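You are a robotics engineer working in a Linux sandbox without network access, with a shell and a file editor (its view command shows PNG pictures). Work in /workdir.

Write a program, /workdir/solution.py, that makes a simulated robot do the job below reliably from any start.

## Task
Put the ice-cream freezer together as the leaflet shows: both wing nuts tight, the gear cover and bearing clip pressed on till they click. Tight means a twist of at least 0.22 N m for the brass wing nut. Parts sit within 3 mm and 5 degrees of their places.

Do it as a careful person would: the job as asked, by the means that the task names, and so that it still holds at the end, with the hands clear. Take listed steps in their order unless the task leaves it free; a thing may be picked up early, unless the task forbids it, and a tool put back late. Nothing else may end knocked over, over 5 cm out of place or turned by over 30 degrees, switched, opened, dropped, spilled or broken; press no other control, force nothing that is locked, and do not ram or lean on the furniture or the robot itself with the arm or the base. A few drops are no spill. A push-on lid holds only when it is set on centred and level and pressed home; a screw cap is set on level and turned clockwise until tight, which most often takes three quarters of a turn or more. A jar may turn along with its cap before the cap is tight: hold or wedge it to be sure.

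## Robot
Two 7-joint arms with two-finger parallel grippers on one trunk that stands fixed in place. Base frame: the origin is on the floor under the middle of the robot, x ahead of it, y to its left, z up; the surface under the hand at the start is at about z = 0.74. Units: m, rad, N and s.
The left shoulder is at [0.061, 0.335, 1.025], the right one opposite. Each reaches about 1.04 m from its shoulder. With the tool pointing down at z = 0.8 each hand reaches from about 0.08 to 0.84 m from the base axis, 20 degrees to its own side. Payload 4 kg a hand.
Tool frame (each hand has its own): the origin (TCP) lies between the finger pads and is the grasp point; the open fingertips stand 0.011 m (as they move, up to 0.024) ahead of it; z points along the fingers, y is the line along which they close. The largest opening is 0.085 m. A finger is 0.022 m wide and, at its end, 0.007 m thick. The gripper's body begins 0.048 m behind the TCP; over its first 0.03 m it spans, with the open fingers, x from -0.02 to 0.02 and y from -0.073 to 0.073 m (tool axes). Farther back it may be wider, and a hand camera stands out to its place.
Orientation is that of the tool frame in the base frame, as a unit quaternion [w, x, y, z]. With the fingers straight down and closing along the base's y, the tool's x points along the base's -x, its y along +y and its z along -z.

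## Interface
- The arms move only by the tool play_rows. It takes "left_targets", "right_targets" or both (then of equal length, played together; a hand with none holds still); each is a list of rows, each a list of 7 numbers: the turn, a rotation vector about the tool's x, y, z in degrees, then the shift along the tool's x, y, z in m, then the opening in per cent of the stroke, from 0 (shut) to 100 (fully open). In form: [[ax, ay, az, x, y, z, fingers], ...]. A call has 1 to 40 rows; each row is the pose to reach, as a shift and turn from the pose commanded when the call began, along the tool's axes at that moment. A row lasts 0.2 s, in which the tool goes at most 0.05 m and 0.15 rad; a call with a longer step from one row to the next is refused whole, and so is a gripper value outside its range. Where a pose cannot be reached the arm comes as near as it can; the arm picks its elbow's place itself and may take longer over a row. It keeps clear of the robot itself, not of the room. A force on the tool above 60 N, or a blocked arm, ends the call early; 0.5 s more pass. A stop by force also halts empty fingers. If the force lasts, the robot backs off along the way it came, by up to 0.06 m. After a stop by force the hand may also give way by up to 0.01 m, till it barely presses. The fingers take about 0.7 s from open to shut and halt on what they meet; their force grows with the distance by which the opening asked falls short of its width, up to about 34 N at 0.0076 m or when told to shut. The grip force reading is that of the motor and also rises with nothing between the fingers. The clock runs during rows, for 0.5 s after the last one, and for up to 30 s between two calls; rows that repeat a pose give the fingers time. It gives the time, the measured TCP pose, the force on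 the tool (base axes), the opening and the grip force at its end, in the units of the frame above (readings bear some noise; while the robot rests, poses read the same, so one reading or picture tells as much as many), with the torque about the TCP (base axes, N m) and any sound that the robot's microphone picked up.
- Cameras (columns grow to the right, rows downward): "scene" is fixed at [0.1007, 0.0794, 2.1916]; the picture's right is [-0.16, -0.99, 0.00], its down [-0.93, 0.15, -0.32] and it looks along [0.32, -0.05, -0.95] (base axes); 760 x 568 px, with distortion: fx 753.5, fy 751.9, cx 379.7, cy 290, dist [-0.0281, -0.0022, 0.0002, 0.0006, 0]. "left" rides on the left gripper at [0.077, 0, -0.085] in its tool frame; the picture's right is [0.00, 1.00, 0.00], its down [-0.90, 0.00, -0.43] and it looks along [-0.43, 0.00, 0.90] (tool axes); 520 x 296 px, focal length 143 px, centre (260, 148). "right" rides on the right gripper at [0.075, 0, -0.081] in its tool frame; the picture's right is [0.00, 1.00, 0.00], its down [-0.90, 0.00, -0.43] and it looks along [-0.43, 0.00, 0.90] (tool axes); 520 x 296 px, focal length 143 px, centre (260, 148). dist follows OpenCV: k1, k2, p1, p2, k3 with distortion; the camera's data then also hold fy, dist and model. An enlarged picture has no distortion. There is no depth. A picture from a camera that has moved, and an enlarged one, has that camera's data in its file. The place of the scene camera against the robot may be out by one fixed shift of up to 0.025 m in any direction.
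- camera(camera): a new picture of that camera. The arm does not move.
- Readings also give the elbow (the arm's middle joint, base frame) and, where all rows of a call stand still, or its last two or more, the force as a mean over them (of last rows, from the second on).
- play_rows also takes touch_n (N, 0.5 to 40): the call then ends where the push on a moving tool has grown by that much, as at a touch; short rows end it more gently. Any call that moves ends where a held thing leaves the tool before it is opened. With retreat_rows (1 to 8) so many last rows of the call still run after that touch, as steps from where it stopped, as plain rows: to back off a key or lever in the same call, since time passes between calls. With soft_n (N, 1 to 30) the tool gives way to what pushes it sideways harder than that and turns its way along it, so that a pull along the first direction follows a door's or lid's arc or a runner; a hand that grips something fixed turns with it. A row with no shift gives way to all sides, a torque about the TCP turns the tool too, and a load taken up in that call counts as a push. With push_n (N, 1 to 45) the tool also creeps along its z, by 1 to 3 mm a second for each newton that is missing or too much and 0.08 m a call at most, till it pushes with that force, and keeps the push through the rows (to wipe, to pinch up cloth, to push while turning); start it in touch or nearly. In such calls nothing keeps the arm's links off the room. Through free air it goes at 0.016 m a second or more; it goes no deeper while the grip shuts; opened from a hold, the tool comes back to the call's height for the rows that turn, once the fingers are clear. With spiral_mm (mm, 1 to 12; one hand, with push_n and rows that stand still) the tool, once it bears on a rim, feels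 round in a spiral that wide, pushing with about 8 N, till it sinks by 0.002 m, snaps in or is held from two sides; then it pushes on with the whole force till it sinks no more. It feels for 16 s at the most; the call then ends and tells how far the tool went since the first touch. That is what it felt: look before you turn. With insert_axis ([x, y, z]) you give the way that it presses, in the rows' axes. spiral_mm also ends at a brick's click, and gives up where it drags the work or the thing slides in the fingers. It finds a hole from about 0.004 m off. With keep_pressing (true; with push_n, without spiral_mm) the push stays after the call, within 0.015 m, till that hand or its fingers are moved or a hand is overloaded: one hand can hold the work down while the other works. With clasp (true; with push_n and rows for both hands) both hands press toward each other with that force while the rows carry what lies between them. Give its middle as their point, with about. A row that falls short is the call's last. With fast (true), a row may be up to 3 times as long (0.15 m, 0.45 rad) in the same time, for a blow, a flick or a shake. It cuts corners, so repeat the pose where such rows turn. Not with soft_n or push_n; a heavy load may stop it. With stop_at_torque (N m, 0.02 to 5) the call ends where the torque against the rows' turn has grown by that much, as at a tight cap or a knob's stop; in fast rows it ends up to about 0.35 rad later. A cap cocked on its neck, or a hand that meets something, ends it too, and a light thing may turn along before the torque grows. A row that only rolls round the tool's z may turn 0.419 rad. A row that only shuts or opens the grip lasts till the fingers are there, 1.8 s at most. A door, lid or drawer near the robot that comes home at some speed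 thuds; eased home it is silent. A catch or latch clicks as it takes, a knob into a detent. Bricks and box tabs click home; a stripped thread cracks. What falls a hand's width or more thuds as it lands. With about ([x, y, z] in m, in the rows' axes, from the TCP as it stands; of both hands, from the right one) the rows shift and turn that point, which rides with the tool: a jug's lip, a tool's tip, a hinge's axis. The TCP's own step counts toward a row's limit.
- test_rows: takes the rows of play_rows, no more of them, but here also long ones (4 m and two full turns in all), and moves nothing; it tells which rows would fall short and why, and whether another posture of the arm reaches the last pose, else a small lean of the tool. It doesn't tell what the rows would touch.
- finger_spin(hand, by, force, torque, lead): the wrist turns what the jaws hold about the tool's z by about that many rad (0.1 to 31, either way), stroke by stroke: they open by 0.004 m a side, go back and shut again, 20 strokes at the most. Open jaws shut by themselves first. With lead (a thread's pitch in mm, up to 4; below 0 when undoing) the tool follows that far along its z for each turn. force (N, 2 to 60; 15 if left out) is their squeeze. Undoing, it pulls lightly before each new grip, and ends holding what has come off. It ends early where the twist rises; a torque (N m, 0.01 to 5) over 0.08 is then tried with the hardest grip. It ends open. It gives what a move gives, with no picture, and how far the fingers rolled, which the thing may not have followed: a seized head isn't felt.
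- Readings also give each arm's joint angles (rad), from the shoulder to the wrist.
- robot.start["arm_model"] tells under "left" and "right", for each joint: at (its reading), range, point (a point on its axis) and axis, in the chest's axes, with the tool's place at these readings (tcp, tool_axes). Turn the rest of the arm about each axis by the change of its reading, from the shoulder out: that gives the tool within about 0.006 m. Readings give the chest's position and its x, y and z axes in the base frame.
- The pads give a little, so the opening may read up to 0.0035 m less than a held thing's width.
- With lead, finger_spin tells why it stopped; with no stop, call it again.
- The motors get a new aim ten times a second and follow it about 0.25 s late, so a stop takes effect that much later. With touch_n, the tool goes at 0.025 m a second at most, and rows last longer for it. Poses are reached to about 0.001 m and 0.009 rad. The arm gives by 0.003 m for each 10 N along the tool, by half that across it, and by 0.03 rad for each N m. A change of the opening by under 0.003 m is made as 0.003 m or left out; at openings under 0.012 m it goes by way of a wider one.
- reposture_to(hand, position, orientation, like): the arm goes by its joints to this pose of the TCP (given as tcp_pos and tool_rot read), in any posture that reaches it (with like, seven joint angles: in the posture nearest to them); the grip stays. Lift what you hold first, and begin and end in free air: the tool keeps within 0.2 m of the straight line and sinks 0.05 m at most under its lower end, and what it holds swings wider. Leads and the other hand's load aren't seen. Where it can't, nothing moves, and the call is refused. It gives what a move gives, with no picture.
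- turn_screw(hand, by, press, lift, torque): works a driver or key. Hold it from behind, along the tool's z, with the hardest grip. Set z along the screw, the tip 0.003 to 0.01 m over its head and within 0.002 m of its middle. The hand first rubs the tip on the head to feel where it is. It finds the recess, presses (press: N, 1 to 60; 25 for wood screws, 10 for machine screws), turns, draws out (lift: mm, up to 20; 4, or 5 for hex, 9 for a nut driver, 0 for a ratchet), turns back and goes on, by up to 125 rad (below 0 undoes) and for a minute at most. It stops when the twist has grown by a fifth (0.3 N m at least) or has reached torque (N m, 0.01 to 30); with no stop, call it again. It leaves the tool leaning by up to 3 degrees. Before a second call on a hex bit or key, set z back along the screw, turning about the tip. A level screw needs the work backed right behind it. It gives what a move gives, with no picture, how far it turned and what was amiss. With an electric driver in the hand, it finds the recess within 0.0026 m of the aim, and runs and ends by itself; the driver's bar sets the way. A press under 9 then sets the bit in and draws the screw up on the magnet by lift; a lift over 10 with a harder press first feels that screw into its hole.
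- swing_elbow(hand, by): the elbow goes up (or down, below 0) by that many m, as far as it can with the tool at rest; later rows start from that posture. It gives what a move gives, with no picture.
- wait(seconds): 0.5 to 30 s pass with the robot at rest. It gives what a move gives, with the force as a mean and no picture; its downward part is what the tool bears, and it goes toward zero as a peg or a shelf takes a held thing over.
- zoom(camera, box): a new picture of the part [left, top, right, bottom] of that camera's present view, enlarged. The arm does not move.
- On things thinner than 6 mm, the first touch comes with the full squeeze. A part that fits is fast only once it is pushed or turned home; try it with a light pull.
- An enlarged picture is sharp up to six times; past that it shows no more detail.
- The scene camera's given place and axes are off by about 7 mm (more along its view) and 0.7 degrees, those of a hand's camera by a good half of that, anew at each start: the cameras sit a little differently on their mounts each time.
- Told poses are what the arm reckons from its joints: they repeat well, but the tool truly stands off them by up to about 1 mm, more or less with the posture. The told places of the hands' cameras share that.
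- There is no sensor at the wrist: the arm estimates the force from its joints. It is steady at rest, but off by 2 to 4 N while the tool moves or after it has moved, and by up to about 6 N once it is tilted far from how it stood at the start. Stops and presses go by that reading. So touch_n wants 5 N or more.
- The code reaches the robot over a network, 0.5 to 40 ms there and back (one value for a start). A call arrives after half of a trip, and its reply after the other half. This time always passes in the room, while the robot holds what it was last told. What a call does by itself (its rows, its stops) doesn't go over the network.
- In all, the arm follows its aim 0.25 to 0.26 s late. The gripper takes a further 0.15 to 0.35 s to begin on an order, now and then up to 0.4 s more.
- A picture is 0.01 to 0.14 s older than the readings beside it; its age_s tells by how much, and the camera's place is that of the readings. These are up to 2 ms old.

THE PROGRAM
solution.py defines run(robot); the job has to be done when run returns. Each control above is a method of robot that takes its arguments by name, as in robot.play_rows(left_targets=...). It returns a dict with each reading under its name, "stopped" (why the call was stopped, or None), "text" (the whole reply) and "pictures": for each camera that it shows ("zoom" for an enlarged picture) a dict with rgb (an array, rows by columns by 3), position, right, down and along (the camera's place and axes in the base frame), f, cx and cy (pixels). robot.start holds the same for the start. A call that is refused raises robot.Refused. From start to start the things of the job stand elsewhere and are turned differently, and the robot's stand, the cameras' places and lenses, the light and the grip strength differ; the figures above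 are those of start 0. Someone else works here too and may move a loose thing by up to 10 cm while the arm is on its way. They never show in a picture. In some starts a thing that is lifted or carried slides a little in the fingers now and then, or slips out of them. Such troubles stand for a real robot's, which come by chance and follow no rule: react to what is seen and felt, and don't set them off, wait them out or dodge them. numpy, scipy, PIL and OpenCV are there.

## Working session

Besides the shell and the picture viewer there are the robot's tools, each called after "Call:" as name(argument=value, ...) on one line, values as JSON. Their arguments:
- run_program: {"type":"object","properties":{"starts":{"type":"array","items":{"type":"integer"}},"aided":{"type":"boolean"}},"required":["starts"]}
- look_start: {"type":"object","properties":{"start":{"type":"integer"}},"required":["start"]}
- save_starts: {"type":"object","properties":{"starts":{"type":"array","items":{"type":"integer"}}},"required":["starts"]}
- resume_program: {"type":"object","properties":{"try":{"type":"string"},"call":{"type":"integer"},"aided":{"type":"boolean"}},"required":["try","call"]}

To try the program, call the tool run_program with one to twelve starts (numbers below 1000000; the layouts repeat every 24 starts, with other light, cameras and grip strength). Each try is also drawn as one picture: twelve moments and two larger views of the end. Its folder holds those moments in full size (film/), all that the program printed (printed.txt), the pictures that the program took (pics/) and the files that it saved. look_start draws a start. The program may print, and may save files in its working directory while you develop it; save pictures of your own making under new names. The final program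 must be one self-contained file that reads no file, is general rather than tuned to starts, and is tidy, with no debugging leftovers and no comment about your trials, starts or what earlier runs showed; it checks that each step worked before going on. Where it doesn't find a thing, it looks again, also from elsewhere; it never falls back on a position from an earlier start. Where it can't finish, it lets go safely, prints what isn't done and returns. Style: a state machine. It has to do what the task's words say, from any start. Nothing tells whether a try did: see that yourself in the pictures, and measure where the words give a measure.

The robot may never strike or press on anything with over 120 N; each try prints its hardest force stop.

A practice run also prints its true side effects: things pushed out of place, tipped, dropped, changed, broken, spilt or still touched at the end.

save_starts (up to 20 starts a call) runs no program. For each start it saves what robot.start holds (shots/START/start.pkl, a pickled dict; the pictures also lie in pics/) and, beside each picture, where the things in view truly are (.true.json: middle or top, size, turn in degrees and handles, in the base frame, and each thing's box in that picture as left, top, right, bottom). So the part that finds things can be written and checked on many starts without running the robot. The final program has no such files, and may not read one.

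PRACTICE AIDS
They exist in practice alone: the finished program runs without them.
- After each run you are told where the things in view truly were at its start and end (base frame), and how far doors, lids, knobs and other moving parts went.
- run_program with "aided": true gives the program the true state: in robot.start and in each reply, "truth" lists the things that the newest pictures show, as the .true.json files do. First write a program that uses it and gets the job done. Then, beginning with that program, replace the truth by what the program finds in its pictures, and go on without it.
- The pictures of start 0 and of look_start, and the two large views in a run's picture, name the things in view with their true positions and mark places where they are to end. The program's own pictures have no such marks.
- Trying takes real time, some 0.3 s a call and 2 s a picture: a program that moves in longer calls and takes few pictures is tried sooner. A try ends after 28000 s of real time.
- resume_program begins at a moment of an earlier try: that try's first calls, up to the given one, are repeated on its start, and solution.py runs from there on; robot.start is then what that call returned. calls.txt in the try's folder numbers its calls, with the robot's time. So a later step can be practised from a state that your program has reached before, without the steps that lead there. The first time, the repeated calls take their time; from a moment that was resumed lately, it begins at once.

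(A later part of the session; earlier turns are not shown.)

```bash
cd /workdir && cat src/e_search.py src/f_plan.py
```

```text
# ------------------------------------------------------------------------------------------------------------ search

# The hue of each material: log(red / green) and log(blue / green), less those of the table.
HUES = {"table": (0, 0), "steel": (0.14, 0.2), "blue": (-0.3, 0.6), "wood": (0.42, -0.25), "brass": (0.2, -0.6),
        "red": (1.0, 0.1)}
MATERIALS = [*HUES, "black"]
CELL = 2.0
MAP_X, MAP_Y = np.arange(330, 980, CELL), np.arange(-680, 760, CELL)


def draw_hull(image, pixels, value):
    cv2.fillConvexPoly(image, cv2.convexHull(np.clip(np.round(pixels), -9999, 9999).astype(np.int32)), value)


def materials_in(view):
    """For each pixel, which of the materials it may show."""
    tones = np.log(cv2.GaussianBlur(view.rgb.astype(np.float32), (0, 0), 0.8) + 8)
    tones = np.dstack([tones[..., 0] - tones[..., 1], tones[..., 2] - tones[..., 1], tones[..., 1]])
    green = (tones[..., 0] < -0.01) & (tones[..., 1] < -0.08) & (tones[..., 1] > -0.45)
    tones -= np.median(tones[green], axis=0) if green.any() else 0
    nearest = np.argmin([norm(tones[..., :2] - np.float32(hue), axis=2) for hue in HUES.values()], axis=0)
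    shown = {name: nearest == index for index, name in enumerate(HUES)}
    shown["black"] = shown["steel"] & (tones[..., 2] < -0.45)
    return np.dstack([shown[name] for name in MATERIALS]).astype(np.float32)


def template(things, level):
    """How things look from above, with a margin of table: offsets in cells, heights, materials and weights."""
    half = 110
    heights, materials = np.zeros((2, 2 * half + 1, 2 * half + 1), np.float32)
    clouds = [(apply(inv(level) @ thing.pose @ solid.at, solid.skin()), solid.colour)
              for thing in things for solid in thing.shape.solids]
    for cloud, colour in sorted(clouds, key=lambda pair: pair[0][:, 2].max()):
        draw_hull(heights, cloud[:, 1::-1] / CELL + half, cloud[:, 2].max())
        draw_hull(materials, cloud[:, 1::-1] / CELL + half, MATERIALS.index(colour))
    distance, nearest = distance_transform_edt(heights == 0, return_indices=True)
    cells = np.argwhere((distance == 0) | (distance > 1) & (distance < 4.5))
    materials = materials[tuple(cells.T)].astype(int)
    shares = np.sqrt(np.bincount(materials))
    shares[0] = shares[1:].sum()
    weights = (shares / shares.sum())[materials] / np.bincount(materials)[materials]
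    return cells - half, 8 * np.round(heights[tuple(nearest)][tuple(cells.T)] / 8), materials, weights


class Search:
    """Finds parts on the table: the pictures are laid over each other at the heights of a part's top faces."""

    def __init__(self, views, known):
        self.views, self.known = views, []
        self.materials = [materials_in(view) for view in views]
        self.open = [np.ones(view.rgb.shape[:2], np.float32) for view in views]
        for view, mask in zip(views, self.open):
            for solid in hand_shape(round(view.width)).solids[:4]:
                draw_hull(mask, view.project(apply(view.tool @ solid.at, solid.corners)), 0)
        for thing in known:
            self.add(thing)

    def add(self, thing):
        self.known.append(thing)
        for view, mask in zip(self.views, self.open):
            for solid in thing.shape.solids:
                draw_hull(mask, view.project(apply(thing.pose @ solid.at, solid.skin())), 0)

    def layer(self, height, material):
        """A map of how surely the material is seen at that height over the table."""
        total = np.zeros((len(MAP_X), len(MAP_Y), 2), np.float32)
        cell_to_room = np.array([[0, CELL, MAP_X[0]], [CELL, 0, MAP_Y[0]], [0, 0, TABLE + height], [0, 0, 1]])
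        for view, materials, mask in zip(self.views, self.materials, self.open):
            lens = np.array([[view.focal, 0, view.centre[0]], [0, view.focal, view.centre[1]], [0, 0, 1]])
            x, y, z = view.camera[:3, 3]
            steep = np.outer(*(np.exp(-(offset / (z - TABLE - height) / 0.35) ** 2) for offset in (MAP_X - x, MAP_Y - y)))
            total += steep[..., None] * cv2.warpPerspective(
                np.dstack([materials[..., material] * mask, mask]), lens @ inv(view.camera)[:3] @ cell_to_room,
                total.shape[1::-1], flags=cv2.INTER_LINEAR | cv2.WARP_INVERSE_MAP)
        return total[..., 0] / (total[..., 1] + 0.002)

    def likely_places(self, thing, riders, count=3):
        """The best matches for a thing and what rides on it, as pairs of score and pose."""
        cells, heights, materials, weights = template([thing, *riders], thing.pose @ inv(thing.rest))
        layers = {key: self.layer(*key) for key in set(zip(heights, materials))}
        symmetry = 1 if any(rider.kind is FRAME for rider in riders) else thing.symmetry
        yaws = np.arange(0, 360 / symmetry, np.clip(300 / thing.shape.size, 4, 15)) if symmetry else [0]
        half, scores = int(norm(cells, axis=1).max()) + 1, []
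        for yaw in yaws:
            spots = np.round(cells @ pose(yaw=yaw)[:2, :2].T).astype(int) + half
            inner = outer = 0
            for (height, material), layer in layers.items():
                chosen = (heights == height) & (materials == material)
                kernel = np.zeros((2 * half + 1, 2 * half + 1), np.float32)
                np.add.at(kernel, tuple(spots[chosen].T), 2 * weights[chosen])
                match = cv2.filter2D(layer, -1, kernel, borderType=cv2.BORDER_CONSTANT)
                inner, outer = (inner + match, outer) if material else (inner, outer + match)
            scores.append(inner * outer)
        best, turn, places = np.max(scores, axis=0), np.argmax(scores, axis=0), []
        for _ in range(count):
            i, j = np.unravel_index(best.argmax(), best.shape)
            places.append((best[i, j], pose(MAP_X[i], MAP_Y[j], TABLE, yaw=yaws[turn[i, j]]) @ thing.rest))
            cv2.circle(best, (int(j), int(i)), 10, 0, -1)
        return places

    def refit(self, thing, riders=()):
        """Fits a thing to the three pictures that show it best."""
        others = [*self.known, *riders]
        shown = {view: view.shows(thing.points[::20], [other for other in self.known if other is not thing]).mean()
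                 for view in self.views}
        seeing = [view for view in self.views if shown[view] > 0.6 * max(shown.values())]
        seeing.sort(key=lambda view: norm(view.camera[:2, 3] - thing.middle[:2]))
        return best_fit(thing, [thing.pose], seeing[:3], others, FLAT, COARSE[1:-1])

    def locate(self, thing, riders=()):
        """Moves the thing to its best match on the table, if that is good enough to go by. Tells whether it is."""
        matches, kept = [], thing.pose
        for score, where in self.likely_places(thing, riders):
            thing.pose = where
            share = self.refit(thing, riders)
            matches.append((share * np.sqrt(score), share, thing.pose))
        merit, share, where = max(matches, key=lambda match: match[0])
        found = merit > 0.34 and share > 0.43
        thing.pose = where if found else kept
        return found


# ---------------------------------------------------------------------------------------------------------- planning

@dataclass(eq=False)
class Plan:
    arm: Arm
    grip: Grip
    hold: np.ndarray            # the tool's pose in the part's frame
    place: np.ndarray = None    # where the part goes
    cost: float = 0.0


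def ways_to_hold(kind):
    """Every grip with every heading and lean: the grips, the tool's poses in the part's frame, and their costs."""
    ways = []
    for grip, lean in product(kind.grips, range(-45, 46, 5)):
        if abs(lean) <= grip.lean:
            aside = -np.clip(lean / 5, -grip.toe, grip.toe)
            leaned = pose(aside, z=11 * np.sin(np.radians(abs(lean))), pitch=lean) @ DOWN @ pose(z=-11 - advance(grip.width))
            cost = grip.cost + abs(lean) / (10 if lean < 0 else 5)
            ways += [(grip, pose(*grip.tips, yaw=heading) @ leaned, cost) for heading in grip.headings]
    grips, holds, costs = zip(*ways)
    return grips, np.array(holds), np.array(costs)


class Room:
    """The things as a cloud of points, to tell how much room a hand has among them."""

    def __init__(self, things, exact):
        clouds = [thing.points for thing in things]
        self.points = np.concatenate(clouds)
        self.slack = np.concatenate([np.full(len(cloud), 0.0 if thing in exact else 4.0)
                                     for thing, cloud in zip(things, clouds)])
        self.loose = self.slack > 0

    def cost(self, tool, grip):
        """For the hand coming straight down to this pose: infinite if it touches, small if it has room to spare."""
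        hand = hand_shape(grip.width + grip.play, grip.width, True)
        if apply(tool, hand.points)[:, 2].min() < TABLE + 1:
            return np.inf
        near = norm(self.points[:, :2] - tool[:2, 3], axis=1) < 130 + 250 * norm(tool[:2, 2])
        points, slack, loose, least = self.points[near], self.slack[near], self.loose[near], 12.0
        for rise in (0, 10, 22, 36, 55, 80):
            above = points[:, 2] > tool[2, 3] + rise - 45
            gaps = hand.gap(apply(inv(shifted(tool, z=rise)), points[above])) - slack[above]
            if gaps.min(initial=1) < 0.5:
                return np.inf
            least = gaps[loose[above]].min(initial=least)
        return (12 - least) / 6


def raised(poses, height):
    return pose(z=height) @ poses


def plan_move(part, places, entry, arms, things):
    """The best way for one hand to take the part and bring it to one of the places, or None."""
    grips, holds, costs = ways_to_hold(part.kind)
    picks, puts = part.pose @ holds, np.array(places)[None] @ holds[:, None]
    lift = 25.0
    totals = np.array([(costs + arm.strain(picks) / 2 + arm.strain(raised(picks, lift)) / 2)[:, None]
                       + arm.strain(puts) / 2 + arm.strain(raised(puts, entry + 6)) for arm in arms])
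    fixed = [thing for thing in things if thing.done or thing is part.anchor]
    pick_room = Room(things, fixed + [part] if part.anchor else [part])
    put_room = Room([thing for thing in things if thing is not part], fixed)
    pick_cost = lru_cache(None)(lambda way: pick_room.cost(picks[way], grips[way]))
    best, tried = None, 0
    for index in np.argsort(totals, axis=None):
        arm, way, place = np.unravel_index(index, totals.shape)
        cost = totals[arm, way, place]
        if cost >= (best.cost if best else np.inf) or tried > 300:
            break
        cost += pick_cost(way)
        if cost < (best.cost if best else np.inf):
            cost, tried = cost + put_room.cost(puts[way, place], grips[way]), tried + 1
            if cost < (best.cost if best else np.inf):
                best = Plan(arms[arm], grips[way], holds[way], places[place], cost)
    return best


def plan_relocation(part, arms, things, suits):
    """A way to put the part down at a free spot near the robot which `suits` accepts, or None."""
    cloud = np.concatenate([thing.points for thing in things if thing is not part])[::3]
    level = part.pose @ inv(part.rest)
    radius = norm(part.points[:, :2] - level[:2, 3], axis=1).max()
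    spots = []
    for x, y in product(range(430, 700, 30), range(-420, 421, 30)):
        distance = norm(cloud[:, :2] - (x, y), axis=1)
        free = min(distance.min() - radius, distance[cloud[:, 2] > TABLE + 60].min() - 70)
        if free > 15 and x - radius > 385:
            spots.append((abs(y) + x - 3 * min(free, 50), x, y))
    home, plan = part.pose, None
    for _, x, y in sorted(spots)[:25]:
        places = [pose(x, y, TABLE, yaw=a) @ part.rest for a in ALL_ROUND]
        plan = plan_move(part, places, 20, arms, things)
        if plan:
            part.pose = plan.place
            plan = plan if suits() else None
            part.pose = home
        if plan:
            break
    return plan


def nut_pose(tub_pose, x):
    """The upright tool over the nut on the stud at x, with its camera facing away from the robot."""
    return pose(*apply(tub_pose, (x, 0, NUT_ON + 60))) @ DOWN


def studs_in_reach(tub_pose, arms, spare):
    return all(min(arm.stretch(nut_pose(tub_pose, x)) for arm in arms) < REACH - spare for x in (STUD, -STUD))


def plan_shift(tub, arms, things):
    """The smallest slide and turn of the tub that lets the hands stand upright over both studs, or None."""
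    others = [thing for thing in things if not thing.done]
    cloud, room = np.concatenate([thing.points for thing in others]), Room(things, [tub])
    cloud = cloud[norm(cloud[:, :2] - tub.pose[:2, 3], axis=1) < 260]
    grips, holds, costs = ways_to_hold(TUB)
    shifts = []
    for change in product(range(0, -121, -15), range(-60, 61, 15), range(-90, 91, 15)):
        goal = slid(tub.pose, change)
        if studs_in_reach(goal, arms, 12):
            clip = min(arm.stretch(nut_pose(goal @ pose(yaw=90), BEARING)) for arm in arms)
            shifts.append((np.hypot(*change[:2]) / 25 + abs(change[2]) / 30 + max(clip - 700, 0) / 25, change))
    for _, change in sorted(shifts):
        path = np.array([slid(tub.pose, np.multiply(change, share)) for share in np.linspace(0, 1, 9)])
        gaps = [tub.shape.gap(apply(inv(where), cloud)).min(initial=99) for where in path]
        if min(gaps) < min(10, gaps[0]):
            continue
        totals = np.array([3 * costs + arm.strain(raised(path[None] @ holds[:, None], 30)).max(1) for arm in arms])
        for index in np.argsort(totals, axis=None)[:20]:
            arm, way = np.unravel_index(index, totals.shape)
            loose = Room(others, [])
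            if totals[arm, way] + room.cost(tub.pose @ holds[way], grips[way]) + max(
                    loose.cost(where @ holds[way], grips[way]) for where in path[2::2]) < np.inf:
                return Plan(arms[arm], grips[way], holds[way], path[-1])
    return None


def slid(where, change):
    return shifted(where, *change[:2]) @ pose(yaw=change[2])
```

```bash
cd /workdir && sed -n 1,290p src/g_job.py
```

```text
# ----------------------------------------------------------------------------------------------------------- the job

TOUCH = 7.0                             # N: the push that counts as a touch
SEEN = 0.38                             # the share of its edges that a thing must show in a close picture
IN_HAND = (1, 0.3, 2, 0.5, 3, 0.5)          # how a part can slide between the fingers, in the tool frame
TIGHT = 0.32                            # N m: what a nut must be measured to bear
MOST_TROUBLES = 6                       # in one step


class Job:
    """The state machine. Each state is a method that does one thing, checks it, and returns the next state."""

    def __init__(self, robot):
        self.robot = robot
        self.arms = [Arm(robot, "left"), Arm(robot, "right")]
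        self.things = []
        self.todo = [(step, places) for step in STEPS for places in step.places]
        self.finger_views = {}
        self.calibrated = False
        self.arm, self.part, self.plan = self.arms[0], None, None
        self.place = None           # where the part goes, in its base's frame; None if it is only moved aside
        self.origin = None
        self.troubles = self.surveys = self.attempts = 0

    def run(self):
        state = self.wake
        while state:
            try:
                state = state()
            except (Trouble, self.robot.Refused) as trouble:
                print(f"Trouble: {trouble}")
                self.troubles += 1
                state = self.recover if self.troubles <= MOST_TROUBLES else self.give_up

    # what the states share

    def find(self, kind):
        for thing in self.things:
            if thing.kind is kind:
                return thing
        raise Trouble(f"the {kind.name} was not found")

    def loose(self, kind):
        return [thing for thing in self.things if thing.kind is kind and not thing.done]

    @property
    def step(self):
        return self.todo[0][0]

    @property
    def base(self):
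        return self.find(self.step.base)

    def safe_height(self, arm, tool):
        """The height at which the tool, turned like this, and its load pass over everything."""
        top = max([TABLE + 175] + [thing.points[:, 2].max() for thing in self.things if thing is not arm.load])
        hang = 25.0 if arm.load is None else -(apply(arm.load.local, arm.load.shape.points) @ tool[2, :3]).min()
        return top + 20 + max(hang, 25.0)

    def travel(self, arm, goal, opening=None):
        """Goes to the goal with the other arm out of the way."""
        for other in self.arms:
            if other is not arm:
                self.park(other)
        self.arm = arm
        self.go(arm, goal, opening)

    def go(self, arm, goal, opening=None):
        """Goes up, across and down."""
        if norm((arm.pose - goal)[:3, 3]) < 2 and norm(turn_of(inv(arm.pose) @ goal)) < 1 and opening is None:
            return
        height = max(self.safe_height(arm, arm.pose), self.safe_height(arm, goal))
        corners = [shifted(end, z=height - end[2, 3]) for end in (arm.pose, goal) if end[2, 3] < height - 1]
        arm.move(*corners, goal, opening=opening)
        self.check_hold(arm)

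    @staticmethod
    def parking(arm):
        return pose(400, 450 * arm.sign, 1080) @ DOWN

    def park(self, arm):
        if norm(arm.pose - self.parking(arm)) > 10:
            self.go(arm, self.parking(arm))

    def holds(self, arm):
        return arm.load is not None and arm.width > max(self.plan.grip.width - 5, 1.5)

    def check_hold(self, arm):
        if arm.load is not None and not self.holds(arm):
            raise Trouble(f"the {arm.load.kind.name} has slipped out of the fingers")

    def look_down_on(self, arm, point, size, turned_like, higher=0.0):
        self.travel(arm, arm.over(point, turned_like, self.safe_height(arm, turned_like) + higher))
        return arm.look(point, size)

    def height(self, goal):
        return self.arm.pose[2, 3] - goal[2, 3]

    def lower(self, goal, height, step):
        """Lowers the tool to that height above the goal, unless it meets something. Gives the height left."""
        for _ in range(4):
            before = self.height(goal)
            self.arm.glide(shifted(goal, z=height), step, touch_n=TOUCH)
            self.check_hold(self.arm)
            if self.height(goal) < height + 1.2 or before - self.height(goal) < 1:
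                break
        return self.height(goal)

    def sink(self, seat, entries):
        """Lowers the held part to its seat, feeling round wherever it catches. Tells whether it got there."""
        for entry in (*entries, 0):
            for height, step in ((entry + 9, 5), (entry + 4, 2.5), (entry - 4, 1.5)):
                if self.height(seat) > height + 1 and self.lower(seat, height, step) > height + 1.5:
                    break
            if self.height(seat) > max(entry - 2.5, 2):
                self.arm.push(10, spiral_mm=4)
                self.check_hold(self.arm)
                if self.height(seat) > max(entry - 1.5, 3):
                    return False
        return True

    def follow_slide(self):
        """Looks at the held part, and takes account of it if it has clearly slid or swung between the fingers."""
        arm, part = self.arm, self.part
        held, pads = part.pose, arm.pose @ pose(z=advance(self.plan.grip.width) + 3)
        views = [arm.look(part.middle, 2.2 * part.shape.size)]
        unmoved = fit(part, views, self.things, np.multiply(IN_HAND, 0.05), FINE[2:], pads)
        guesses = [shifted(pads @ pose(pitch=swing) @ inv(pads) @ held, z=-drop)
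                   for drop, swing in product((0, 3, 6, 10, 15), (0, -7, 7, -15, 15))]
        clearly = 0.04 if self.attempts else 0.09
        if best_fit(part, guesses, views, self.things, IN_HAND, FINE[1:], pads) < max(unmoved + clearly, SEEN):
            part.pose = held

    def let_go(self, anchor):
        arm, part, grip = self.arm, self.part, self.plan.grip
        part.ride_on(anchor)
        arm.load = None
        arm.set_fingers(grip.width + grip.play)
        arm.move(shifted(arm.pose, z=max(30.0, part.points[:, 2].max() + 40 - arm.pose[2, 3])), step=20)

    # finding things

    def wake(self):
        """Moves the hands aside and finds, from its own fingers, how each camera sits."""
        for arm in self.arms:
            with suppress(self.robot.Refused):
                arm.unwind(self.parking(arm))
            self.park(arm)
        for arm in self.arms:
            arm.set_fingers(45)
            view, results = arm.look(apply(arm.pose, (0, 0, -3)), 60), []
            for offset in product((-6, 0, 6), repeat=3):
                arm.mount = rigid(arm.told_mount, CAMERA + offset)
                results.append((fit_mount(arm, [view], (2.5, 1.5, 1, 0.6, 0.4, 0.25)), arm.mount))
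            share, arm.mount = max(results, key=lambda result: result[0])
            if share < 0.5:
                raise Trouble(f"the {arm.side} camera does not show the fingers")
            self.finger_views[arm] = [view]
        return self.survey

    def survey(self):
        """Looks over the whole table, each time from other spots, and finds every part that is not yet in place."""
        dx, dy = ((0, 0), (50, -60), (-40, 60))[self.surveys % 3]
        self.surveys += 1
        views = []
        for arm in self.arms:
            for x, y in ((510, 450), (770, 450), (770, 270), (770, 90), (630, 30), (510, 90), (510, 270)):
                spot = np.array([x + dx, arm.sign * (y + dy), TABLE])
                self.travel(arm, arm.over(spot, pose(pitch=-20 if x > 600 else 0) @ DOWN, 1100), STROKE)
                views.append(arm.look(spot, 340))
        search = Search(views, [])
        self.find_tub(search)
        self.find_parts(search)
        return self.choose if self.calibrated else self.calibrate

    def find_tub(self, search):
        built = [thing for thing in self.things if thing.done]
        if not built:
            tub = Thing(TUB, pose(z=TABLE))
            if not search.locate(tub):
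                raise Trouble("the tub was not found")
            tub.pose = pose(*tub.pose[:3, 3], yaw=wrap(yaw_of(tub.pose) + 45, 180) - 45)
            tub.done, built = True, [tub]
            self.things.append(tub)
        elif search.refit(built[0], built[1:]) < 0.5:
            tub, yaw = built[0], yaw_of(built[0].pose)
            if not search.locate(tub, built[1:]):
                raise Trouble("the tub was not found again")
            tub.pose = pose(*tub.pose[:3, 3], yaw=yaw + wrap(yaw_of(tub.pose) - yaw, 180))
        for thing in built:
            search.add(thing)

    def find_parts(self, search):
        for kind in (CAN, STAND, SCRAPER, DASHER, FRAME, LID, CRANK, COVER, GEAR, SPACER, CLIP, NUT):
            if kind is SCRAPER:
                stands = [thing for thing in search.known if thing.kind is STAND]
                guesses = [Thing(kind, stand.pose @ at, stand) for stand in stands for at in ON_STAND]
            else:
                guesses = [thing for thing in self.loose(kind) if thing.anchor and thing.anchor.done]
            for _ in range(kind.count - sum(thing.kind is kind for thing in search.known)):
                while guesses and search.refit(guesses[0]) < 0.43:
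                    guesses.pop(0)
                if guesses:
                    search.add(guesses.pop(0))
                elif kind is not SCRAPER and search.locate(thing := Thing(kind, pose(z=TABLE) @ kind.rest)):
                    search.add(thing)
        self.things = search.known

    def calibrate(self):
        """Refines the cameras' mounts by looking at the tub with the wrist turned three ways."""
        tub = self.find(TUB)
        for arm in self.arms[::-1]:
            views, first = [], arm.mount
            for turn in (-120, 0, 120):
                self.travel(arm, pose(*tub.pose[:2, 3], 1010, yaw=arm.bearing(tub.pose @ DOWN) + turn) @ DOWN)
                views.append(arm.look(apply(tub.pose, (0, 0, 120)), 250))
            best_fit(tub, turned(tub.pose, (0, -10, 10)), views, (), FLAT, COARSE[:4])
            if fit_mount(arm, self.finger_views[arm], COARSE, tub, views) < 0.55:
                arm.mount = first
                raise Trouble("the tub is not where it was")
        self.calibrated = True
        return self.choose

    # deciding

    def choose(self):
        """Picks the next thing to move, and the way to hold it."""
        if not self.todo:
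            return self.inspect
        for nut in self.loose(NUT):
            for index, (step, places) in enumerate(self.todo[:2]):
                if step.kind is NUT and norm((self.find(TUB).pose @ places[0] - nut.pose)[:2, 3]) < 4:
                    self.part, self.place = nut, places[0]
                    self.todo.insert(0, self.todo.pop(index))
                    return self.run_down
        if self.step.kind is CAN and not studs_in_reach(self.base.pose, self.arms, 4):
            self.part, self.plan, self.place = self.base, plan_shift(self.base, self.arms, self.things), None
        elif not (self.step.kind is FRAME and self.choose_early()):
            self.choose_part()
        if self.plan is None:
            raise Trouble(f"there is no way to take the {self.part.kind.name}")
        self.attempts = 0
        return self.approach

    def choose_part(self):
        step, base = self.step, self.base
        parts, entries = self.loose(step.kind), [entry for entry in self.todo if entry[0] is step]
        if not parts:
            raise Trouble(f"the {step.kind.name} was not found")

        def direct(part, places):
            return plan_move(part, [base.pose @ place for place in places], step.entries[0], self.arms, self.things)

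        plans = {(i, j): direct(part, entry[1]) for i, part in enumerate(parts) for j, entry in enumerate(entries)}
        costs = {pair: plan.cost if plan else 100 for pair, plan in plans.items()}
        i, j = min(plans, key=lambda pair: 1.01 * costs[pair] + costs.get((1 - pair[0], 1 - pair[1]), 0))
        self.todo.insert(0, self.todo.pop(j))
        self.part, self.plan = parts[i], plans[i, j]
        self.place = inv(base.pose) @ self.plan.place if self.plan else None
        if self.plan is None and step.kind is not SCRAPER:
            self.plan = plan_relocation(self.part, self.arms, self.things, lambda: direct(self.part, entries[j][1]))

    def choose_early(self):
        """Picks a later part that would be hard to get at under the frame and the crank, to move it aside now."""
        frame = Thing(FRAME, self.base.pose @ self.todo[0][1][0])
        crank = Thing(CRANK, frame.pose @ STEPS[-3].places[0][0] @ STEPS[-3].rests[0])
        frame.done = crank.done = True
        later = [thing for thing in self.things if thing.kind not in (FRAME, CRANK)] + [frame, crank]
        for step in STEPS[-2:]:
            for part in self.loose(step.kind):
                def direct():
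                    return plan_move(part, [frame.pose @ place for place in step.places[0]], step.entries[0], self.arms, later)
                if not direct() and (plan := plan_relocation(part, self.arms, self.things, direct)):
                    self.part, self.plan, self.place = part, plan, None
                    return True
        return False

    # taking a part

    def approach(self):
        """Brings the hand over the part, and looks until two pictures agree on where it lies."""
        arm, part, grip = self.plan.arm, self.part, self.plan.grip
        rise = max(30.0, part.points[:, 2].max() + 40 - (part.pose @ self.plan.hold)[2, 3])
        self.travel(arm, shifted(part.pose @ self.plan.hold, z=rise), grip.width + grip.play)
        for look in range(4):
            before = part.pose
            turns = (0, -15, 15, -30, 30) if look == 0 and part.kind in (GEAR, NUT, CLIP) else (0,)
            guesses = [before @ inv(part.rest) @ pose(yaw=a) @ part.rest for a in turns]
```

```bash
cd /workdir && sed -n 290,560p src/g_job.py; cat dev/hook.py
```

```text
            guesses = [before @ inv(part.rest) @ pose(yaw=a) @ part.rest for a in turns]
            if best_fit(part, guesses, [arm.look(part.middle, 2.4 * part.shape.size)], self.things) < SEEN:
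                break
            if look and norm((part.pose - before)[:3, 3]) < 1:
                return self.grasp
            arm.move(shifted(part.pose @ self.plan.hold, z=rise - 6))
        raise Trouble(f"the {part.kind.name} is not where it was")

    def grasp(self):
        arm, part, grip = self.arm, self.part, self.plan.grip
        pick = part.pose @ self.plan.hold
        if self.lower(pick, 8, 5) > 10 or self.lower(pick, 0, 3) > 2.5:
            raise Trouble(f"the fingers met something on their way down to the {part.kind.name}")
        arm.set_fingers(0)
        if abs(arm.width - grip.width) > 3.2:
            raise Trouble(f"the fingers did not close on the {part.kind.name}")
        if part.kind is TUB:
            return self.slide_tub
        fit(part, [arm.look(part.middle, 2.2 * part.shape.size)], self.things)
        self.origin = part.pose, part.anchor
        part.ride_on(arm)
        arm.load = part
        return self.lift

    def lift(self):
        arm, part = self.arm, self.part
        upright = arm.pose
        if part.kind is SCRAPER:
            upright = pose(*part.pose[:3, 3], yaw=yaw_of(part.pose)) @ inv(part.local)
        arm.move(shifted(upright, z=2), shifted(upright, z=25), step=10)
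        self.check_hold(arm)
        return self.set_down if self.place is None else self.aim

    def slide_tub(self):
        """Eases the tub off the table by its wall, and slides it to where both studs are within reach."""
        arm, tub, grip = self.arm, self.part, self.plan.grip
        hold = inv(tub.pose) @ arm.pose
        change = (*(self.plan.place - tub.pose)[:2, 3], wrap(yaw_of(self.plan.place) - yaw_of(tub.pose)))
        path = [slid(tub.pose, np.multiply(change, share)) @ hold for share in np.linspace(0, 1, 30)]
        arm.play([shifted(tool, z=5) for tool in path] + path[-1:] * 2)
        tub.pose = arm.pose @ inv(hold)
        tub.pose = pose(*tub.pose[:2, 3], TABLE, yaw=yaw_of(tub.pose))
        arm.set_fingers(grip.width + grip.play)
        top = apply(tub.pose, (0, 0, 120))
        if fit(tub, [self.look_down_on(arm, top, 280, arm.pose, 40)], self.things, (8, 8, 0, 0, 0, 8), (8, 6) + COARSE) < 0.5:
            raise Trouble("the tub is not where it was slid to")
        return self.choose

    # putting it down

    def aim(self):
        """Looks at the tub, and from straight above at what takes the part."""
        arm, step, base, tub = self.arm, self.step, self.base, self.find(TUB)
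        seat, views = base.pose @ self.place @ inv(self.part.local), []
        for spot in step.spots or [(*self.place[:2, 3], 175)]:
            if not views:
                self.travel(arm, arm.over(apply(base.pose, spot), seat, self.safe_height(arm, seat)))
                if best_fit(tub, [tub.pose], [arm.look(apply(tub.pose, (0, 0, 125)), 250)], self.things) < SEEN:
                    raise Trouble("the tub is not where it was")
            views.append(self.look_down_on(arm, apply(base.pose, spot), step.window, seat))
        guesses = [base.pose @ pose(yaw=a) for a in ((0, -18, 18, -36, 36) if base.kind is DASHER else (0,))]
        if best_fit(base, guesses, views, self.things, (3, 3, 0, 0, 0, 4 if step.spots else 0), COARSE[2:]) < 0.3:
            raise Trouble(f"the {base.kind.name} is not where it was")
        return self.insert

    def insert(self):
        arm, step, part = self.arm, self.step, self.part
        place = self.base.pose @ self.place
        self.travel(arm, shifted(place @ inv(part.local), z=step.entries[0] + 18))
        self.follow_slide()
        seat = place @ inv(part.local)
        arm.move(shifted(seat, z=step.entries[0] + 12))
        if self.sink(seat, step.entries):
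            return self.press if step.click else self.release
        self.attempts += 1
        if self.attempts % 3 == 0:
            raise Trouble(f"the {part.kind.name} does not go in")
        arm.move(shifted(arm.pose, z=step.entries[0] + 12 - self.height(seat)), step=10)
        return self.aim

    def set_down(self):
        """Puts the part down on the table, at the planned spot."""
        self.lay(self.plan.place, None)
        return self.choose

    def put_back(self):
        self.lay(*self.origin)
        return self.survey

    def lay(self, where, anchor):
        arm, part = self.arm, self.part
        self.travel(arm, shifted(where @ inv(part.local), z=35))
        self.follow_slide()
        seat = where @ inv(part.local)
        arm.move(shifted(seat, z=28))
        self.sink(seat, (17,) if anchor else ())
        part.pose = where
        self.let_go(anchor)

    def release(self):
        self.let_go(self.base)
        self.part.rest = np.eye(4)
        return self.run_down if self.step.kind is NUT else self.check

    def press(self):
        """Presses the part home, first in the grip and then with the fingertips, until it clicks."""
        arm, part = self.arm, self.part
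        arm.push(20, 12)
        clicked = "click" in arm.heard
        self.let_go(self.base)
        top = apply(self.base.pose @ self.place, (0, 0, part.shape.points[:, 2].max()))
        tool = rigid(arm.pose[:3, :3], top) @ pose(z=-11 - advance(0))
        for force in (28, 36, 44):
            if not clicked:
                arm.move(shifted(tool, z=12), opening=0)
                self.lower(tool, -6, 1.5)
                clicked = "click" in arm.heard
            if not clicked:
                arm.push(force, 12)
                clicked = "click" in arm.heard
        arm.move(shifted(arm.pose, z=20))
        if not clicked:
            raise Trouble(f"the {part.kind.name} does not click home")
        self.place = self.place @ pose(z=-self.step.click)
        return self.check

    # the wing nuts

    def see_nut(self):
        """Fits the nut on its stud. Gives its height in the tub's frame."""
        nut = self.part
        nut.pose = pose(*nut.pose[:3, 3], yaw=yaw_of(nut.pose))
        view = self.arm.look(nut.middle, 60)
        for turns in ((0,), range(0, 180, 20)):
            guesses = [pose(*nut.pose[:3, 3], yaw=yaw_of(nut.pose) + a) for a in turns]
            if best_fit(nut, guesses, [view], self.things, (1.5, 1.5, 1.5, 0, 0, 15), COARSE[2:]) > 0.55:
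                return nut.pose[2, 3] - TABLE
            nut.pose = guesses[0]
        raise Trouble("the wing nut is not on its stud")

    def behind_wings(self, angle, opening):
        """Sets the fingers round the nut, that far behind its wings. Gives how far the wrist can turn from there."""
        arm, nut = self.arm, self.part
        bearing = arm.bearing(nut.pose @ DOWN)
        turn = wrap(yaw_of(nut.pose) + 90 + angle - bearing - 40, 180) + 40
        tool = pose(*nut.pose[:3, 3], yaw=bearing + turn) @ pose(z=12.5) @ DOWN @ pose(z=-11 - advance(opening))
        arm.roll(arm.coordinates(arm.pose)[3] - bearing - turn, 23)
        if self.lower(tool, 0, 3) > 2.5:
            raise Trouble("the fingers met something on their way down to the wing nut")
        arm.set_fingers(opening)
        return turn + 110

    def run_down(self):
        """Sweeps the wings round with half-closed fingers, which ride over them once the nut bears."""
        nut = self.part
        above = pose(*nut.pose[:3, 3]) @ pose(z=58) @ DOWN
        arm = min(self.arms, key=lambda arm: max(arm.stretch(above), REACH if arm is self.arm else REACH + 1))
        self.travel(arm, above, 56)
        height = self.see_nut()
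        for _ in range(24):
            near = height < NUT_HOME + 1.8
            sweep = min(self.behind_wings(50, 38), 145 if near else 205)
            arm.roll(sweep, 8 if near else 23, PITCH * sweep / 360, **({"stop_at_torque": 0.45} if near else {}))
            expected = yaw_of(arm.pose) + 90 - 25
            arm.set_fingers(56)
            nut.pose = pose(*nut.pose[:2, 3], nut.pose[2, 3] - PITCH * sweep / 400, yaw=expected)
            height = self.see_nut()
            if near and 8 < (yaw_of(nut.pose) - expected) % 180 < 135:
                return self.tighten
        raise Trouble("the wing nut does not run down its thread")

    def tighten(self):
        """Turns the nut on in small steps, and measures the twist by how it falls when the fingers let go."""
        arm = self.arm
        for _ in range(4):
            self.behind_wings(75, 28)
            arm.roll(20, 10)
            free = arm.torque
            for _ in range(12):
                arm.roll(3, 3)
                if arm.torque - free > TIGHT + 0.15:
                    break
            loaded = arm.torque
            arm.set_fingers(56)
            twist_borne = loaded - arm.torque
            self.see_nut()
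            if twist_borne > TIGHT:
                self.place = inv(self.base.pose) @ pose(*apply(self.base.pose, (*self.place[:2, 3], NUT_HOME)),
                                                        yaw=yaw_of(self.part.pose))
                return self.check
        return self.run_down

    # checking

    def check(self):
        """Looks whether the part sits in its place. One that does not is taken up again."""
        arm, part, step = self.arm, self.part, self.step
        place = self.base.pose @ self.place
        part.pose = place @ step.rests[0]
        size = 2.4 * part.shape.size
        self.travel(arm, shifted(arm.pose, z=max(0, self.safe_height(arm, arm.pose) - arm.pose[2, 3])), 60)
        views = [arm.look(part.middle, size), self.look_down_on(arm, part.middle, size, arm.pose, 10)]
        rests = [place @ rest for rest in step.rests]
        share = best_fit(part, rests, views, self.things, (2, 2, 2, 25 if step.kind is CRANK else 2, 2, 4), COARSE[2:])
        if share < 0.25 or share > SEEN and min(norm((rest - part.pose)[:3, 3]) for rest in rests) > 4.5:
            raise Trouble(f"the {part.kind.name} is not in its place")
        part.pose = place if step.kind is FRAME else pose(*part.pose[:2, 3], place[2, 3], yaw=yaw_of(part.pose)) @ step.rests[0]
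        if step.kind is CAN:
            part.pose = pose(*part.pose[:3, 3], yaw=yaw_of(self.base.pose))
        part.done = True
        self.todo.pop(0)
        self.troubles = 0
        return self.choose

    def inspect(self):
        return self.finish

    def finish(self):
        for arm in self.arms:
            self.park(arm)
        print("The freezer is put together.")

    # when something has gone wrong

    def recover(self):
        """Gets the hand clear, puts back what it still holds, and starts again from a fresh look."""
        arm = self.arm
        if not self.holds(arm):
            if arm.load is not None:
                arm.load.ride_on(None)
            arm.load = None
            if self.plan:
                arm.set_fingers(max(arm.width, self.plan.grip.width + self.plan.grip.play))
        rise = self.safe_height(arm, arm.pose) - arm.pose[2, 3]
        if rise > 0:
            arm.play(arm.line(arm.pose, shifted(arm.pose, z=rise), 20))
        for each in self.arms:
            if each.cramped:
                each.unwind(self.parking(each))
        if arm.load is not None:
            return self.put_back
        return self.survey if len(self.finger_views) == len(self.arms) else self.wake

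    def give_up(self):
        """Lets go safely and says what is left undone."""
        with suppress(Trouble, self.robot.Refused):
            if self.holds(self.arm):
                self.lay(*self.origin)
        for arm in self.arms:
            with suppress(Trouble, self.robot.Refused):
                if not self.holds(arm):
                    arm.load = None
                    arm.set_fingers(min(arm.width + 12, STROKE))
                    self.park(arm)
        print("Not done: " + ", ".join(step.kind.name for step, _ in self.todo))


def run(robot):
    Job(robot).run()


# ================= development hooks =================
import pickle, time, traceback, os
AIDED_SURVEY = True
LOG = open('log.txt', 'w', buffering=1); VIEWS = []; FITS = []; G = dict(truth=[], t=0, job=None, state='', n=0)
NAMES = {'wooden freezer tub': TUB, 'cream cylinder': CAN, 'dasher': DASHER, 'white scraper': SCRAPER, 'cylinder lid': LID, 'blue gear frame': FRAME,
         'black spacer': SPACER, 'brass crown gear': GEAR, 'freezer crank': CRANK, 'brass wing nut': NUT, 'blue gear cover': COVER, 'black bearing clip': CLIP}
def L(*a): print(f"[{G['n']:3d} {G['t']:6.1f}]", *a, file=LOG)
def f1(v, n=1): return '(' + ' '.join(f'{x:.{n}f}' for x in np.ravel(v)) + ')'
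def P6(T): return f1(np.r_[T[:3, 3], Rotation.from_matrix(T[:3, :3]).as_euler('ZYX', degrees=True)])
def true_pose(t):
    k = NAMES[t['name']]; c = np.array(t['centre']) * 1000; z = t['foot_top_z'][0] * 1000; yaw = t['yaw']
    if k is FRAME: return pose(*c[:2], z, yaw=yaw) @ pose(y=-37)
    if k is SCRAPER: return pose(*c, yaw=yaw, pitch=t['tilt']) @ pose(-6.2, z=46)
    if k is CRANK: return pose(*c[:2], 740, yaw=yaw - 68.6) @ pose(-29.4, 26.7) @ k.rest
    return pose(*c[:2], z, yaw=yaw)
def near_truth(th):
    c = [t for t in G['truth'] if NAMES.get(t['name']) is th.kind]
    return min(c, key=lambda t: norm(np.array(t['centre']) * 1000 - th.middle)) if c else None
def tstr(th):
    t = near_truth(th)
    return '' if t is None else f"TRUE {f1(true_pose(t)[:3, 3], 0)} yaw {t['yaw']:.0f} tilt {t['tilt']}"
class Spy:
    def __init__(s, r): s.r = r; s.start = r.start; s.Refused = r.Refused; G['truth'] = r.start.get('truth') or []
    def __getattr__(s, name):
        fn = getattr(s.r, name)
        def call(**k):
            G['n'] += 1
            r = fn(**k); G['t'] = r.get('time', G['t'])
            if r.get('truth'): G['truth'] = r['truth']
            if name not in ('camera', 'zoom'):
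                h = k.get('hand') or ('left' if 'left_targets' in k else 'right'); rows = k.get(h + '_targets', [])
                o = {a: (np.round(b, 2).tolist() if not isinstance(b, str) else b) for a, b in k.items() if 'targets' not in a and a != 'hand'}
                x = {a: b for a, b in r.items() if not (a.split('_')[0] in ('left', 'right') or a.startswith('chest') or 'joints allow' in a or a in ('text', 'time', 'truth', 'pictures', 'stopped', 'stops so far'))}
                q = r[h + '_tool_rot']; T = rigid(Rotation.from_quat(q[1:] + q[:1]).as_matrix(), 1000 * np.array(r[h + '_tcp_pos']))
                err = ''
                if rows and G.get('from') is not None:
                    w = G['from'] @ twist(np.r_[np.array(rows[-1][3:6]) * 1000, rows[-1][:3]]); err = 'e' + f1(np.r_[T[:3, 3] - w[:3, 3], turn_of(T @ inv(w))])
                L(' ', h[0], name if name != 'play_rows' else f'{len(rows)}r', o or '', P6(T @ DOWN), err, 'F' + f1(r[h + '_ft_force'], 0), f"Tz{r[h + '_ft_torque'][2]:.2f} w{1000 * r[h + '_grip_width']:.1f} J{np.degrees(r[h + '_joint angles'][5]):.0f},{np.degrees(r[h + '_joint angles'][6]):.0f},{1000 * r[h + '_elbow'][2]:.0f}", r['stopped'] or '', x or '')
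            return r
        return call
_read = Arm.read
def read(s, r): _read(s, r); G.setdefault('last', {})[s.side] = s.pose
Arm.read = read
_pr = Spy.__getattr__
def ga(s, name):
    c = _pr(s, name)
    def call(**k):
        G['from'] = G['last']['left' if 'left_targets' in k else 'right'] if name == 'play_rows' else None
        return c(**k)
    return call
Spy.__getattr__ = ga
_view_of = Arm.view_of
def view_of(s, p):
    v = _view_of(s, p); v.id = len(VIEWS)
    VIEWS.append(dict(rgb=v.rgb, f=p['f'], cx=p['cx'], cy=p['cy'], side=s.side, tool=v.tool, width=v.width, mount=s.mount, truth=G['truth'], state=G['state'], call=G['n'], told_mount=s.told_mount))
    return v
Arm.view_of = view_of
def snap(things): return [(t.kind.name, t.pose, t.rest, t.done) for t in things]
_fit = fit
def note(th, a, views, others, freedom, blurs, r):
    d = inv(a) @ th.pose
    FITS.append(dict(kind=th.kind.name, before=a, after=th.pose, rest=th.rest, views=[v.id for v in views], others=snap([o for o in others if o is not th]), freedom=freedom, blurs=blurs, share=r, state=G['state'], mounts={x.side: x.mount for x in G['job'].arms}))
    L(f'  FIT#{len(FITS) - 1}', th.kind.name, [v.id for v in views], f'share {r:.2f}', 'd' + f1(np.r_[d[:3, 3], turn_of(d)]), P6(th.pose), tstr(th))
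def fit(th, views, others, freedom=FLAT, blurs=FINE, about=None):
    a = th.pose; r = _fit(th, views, others, freedom, blurs, about)
    if not G.get('quiet'): note(th, a, views, others, freedom, blurs, r)
    return r
_best = best_fit
def best_fit(th, guesses, views, others, freedom=FLAT, blurs=COARSE, about=None):
    q = G.get('quiet'); G['quiet'] = True; a = th.pose if len(guesses) == 0 else guesses[0]; r = _best(th, guesses, views, others, freedom, blurs, about); G['quiet'] = q
    if not q: note(th, a, views, others, freedom, blurs, r)
    return r
_loc = Search.locate
def locate(s, th, riders=()):
    G['quiet'] = True; r = _loc(s, th, riders); G['quiet'] = False; keep = th.pose; L('  LOCATE', r); s.refit(th, riders); th.pose = keep
    return r
Search.locate = locate
_fm = fit_mount
def fit_mount(arm, fv, blurs, thing=None, views=()):
    r = _fm(arm, fv, blurs, thing, views)
    if thing: L('  MOUNT', arm.side, f'{r:.2f}', P6(inv(rigid(arm.told_mount, CAMERA)) @ arm.mount), P6(thing.pose), tstr(thing))
    return r
_sink = Job.sink
def sink(s, seat, entries):
    r = _sink(s, seat, entries); L('  SUNK', s.part.kind.name, r, f'{s.height(seat):.1f}', 'off', f1((s.arm.pose - seat)[:2, 3])); return r
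Job.sink = sink
_fs = Job.follow_slide
def follow_slide(s):
    a = s.part.pose; t0 = time.process_time(); _fs(s); d = inv(a) @ s.part.pose; t = near_truth(s.part)
    tr = '' if t is None else f"true {f1(true_pose(t)[:3, 3] - a[:3, 3], 0)} tilt {t['tilt']}"
    L('  SLIDE' if norm(d - np.eye(4)) > 1e-6 else '  held', s.part.kind.name, f1(np.r_[(s.part.pose - a)[:3, 3], turn_of(d)]), tr, f'cpu {time.process_time() - t0:.1f}')
Job.follow_slide = follow_slide
SNAPS = []
_print = print
def print(*a, **k):
    _print(*a, **k) if k or not str(a[0]).startswith('Trouble') else None
    if not k: L('!!', *a)
def dev_run(robot):
    job = G['job'] = Job(Spy(robot))
    for name in STATES:
        def wrapped(fn=getattr(job, name), name=name):
            G['state'] = name
            t0 = time.process_time()
            if name == 'choose': SNAPS.append(dict(call=G['n'], mounts={x.side: x.mount for x in job.arms}, todo=[(STEPS.index(a), [i for i, p in enumerate(a.places) if p is b][0]) for a, b in job.todo], things=[(*x, job.things.index(t.anchor) if t.anchor in job.things else None) for x, t in zip(snap(job.things), job.things)]))
            L('==', name, job.todo[0][0].kind.name if job.todo else '')
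            r = fn()
            if name == 'choose' and r == job.approach:
                L('  PLAN', job.plan.arm.side, 'reloc' * (job.place is None), job.part.kind.name, f'cost {job.plan.cost:.1f}', P6(job.part.pose @ job.plan.hold @ DOWN), '->', P6(job.plan.place @ job.plan.hold @ DOWN), f'cpu {time.process_time() - t0:.1f}')
            return r
        setattr(job, name, wrapped)
    try: job.run()
    except Exception: L(traceback.format_exc()); print(traceback.format_exc()[-700:])
    finally:
        pickle.dump(dict(views=VIEWS, fits=FITS, snaps=SNAPS, told={x.side: x.told_mount.tolist() for x in job.arms}, things=snap(job.things), mounts={x.side: x.mount for x in job.arms}), open('dev.pkl', 'wb'))
        print('left', len(job.todo), 't', G['t'])
run = dev_run
STATES = 'wake survey calibrate choose approach grasp lift slide_tub aim insert set_down put_back release press run_down tighten check inspect finish recover give_up'.split()
```

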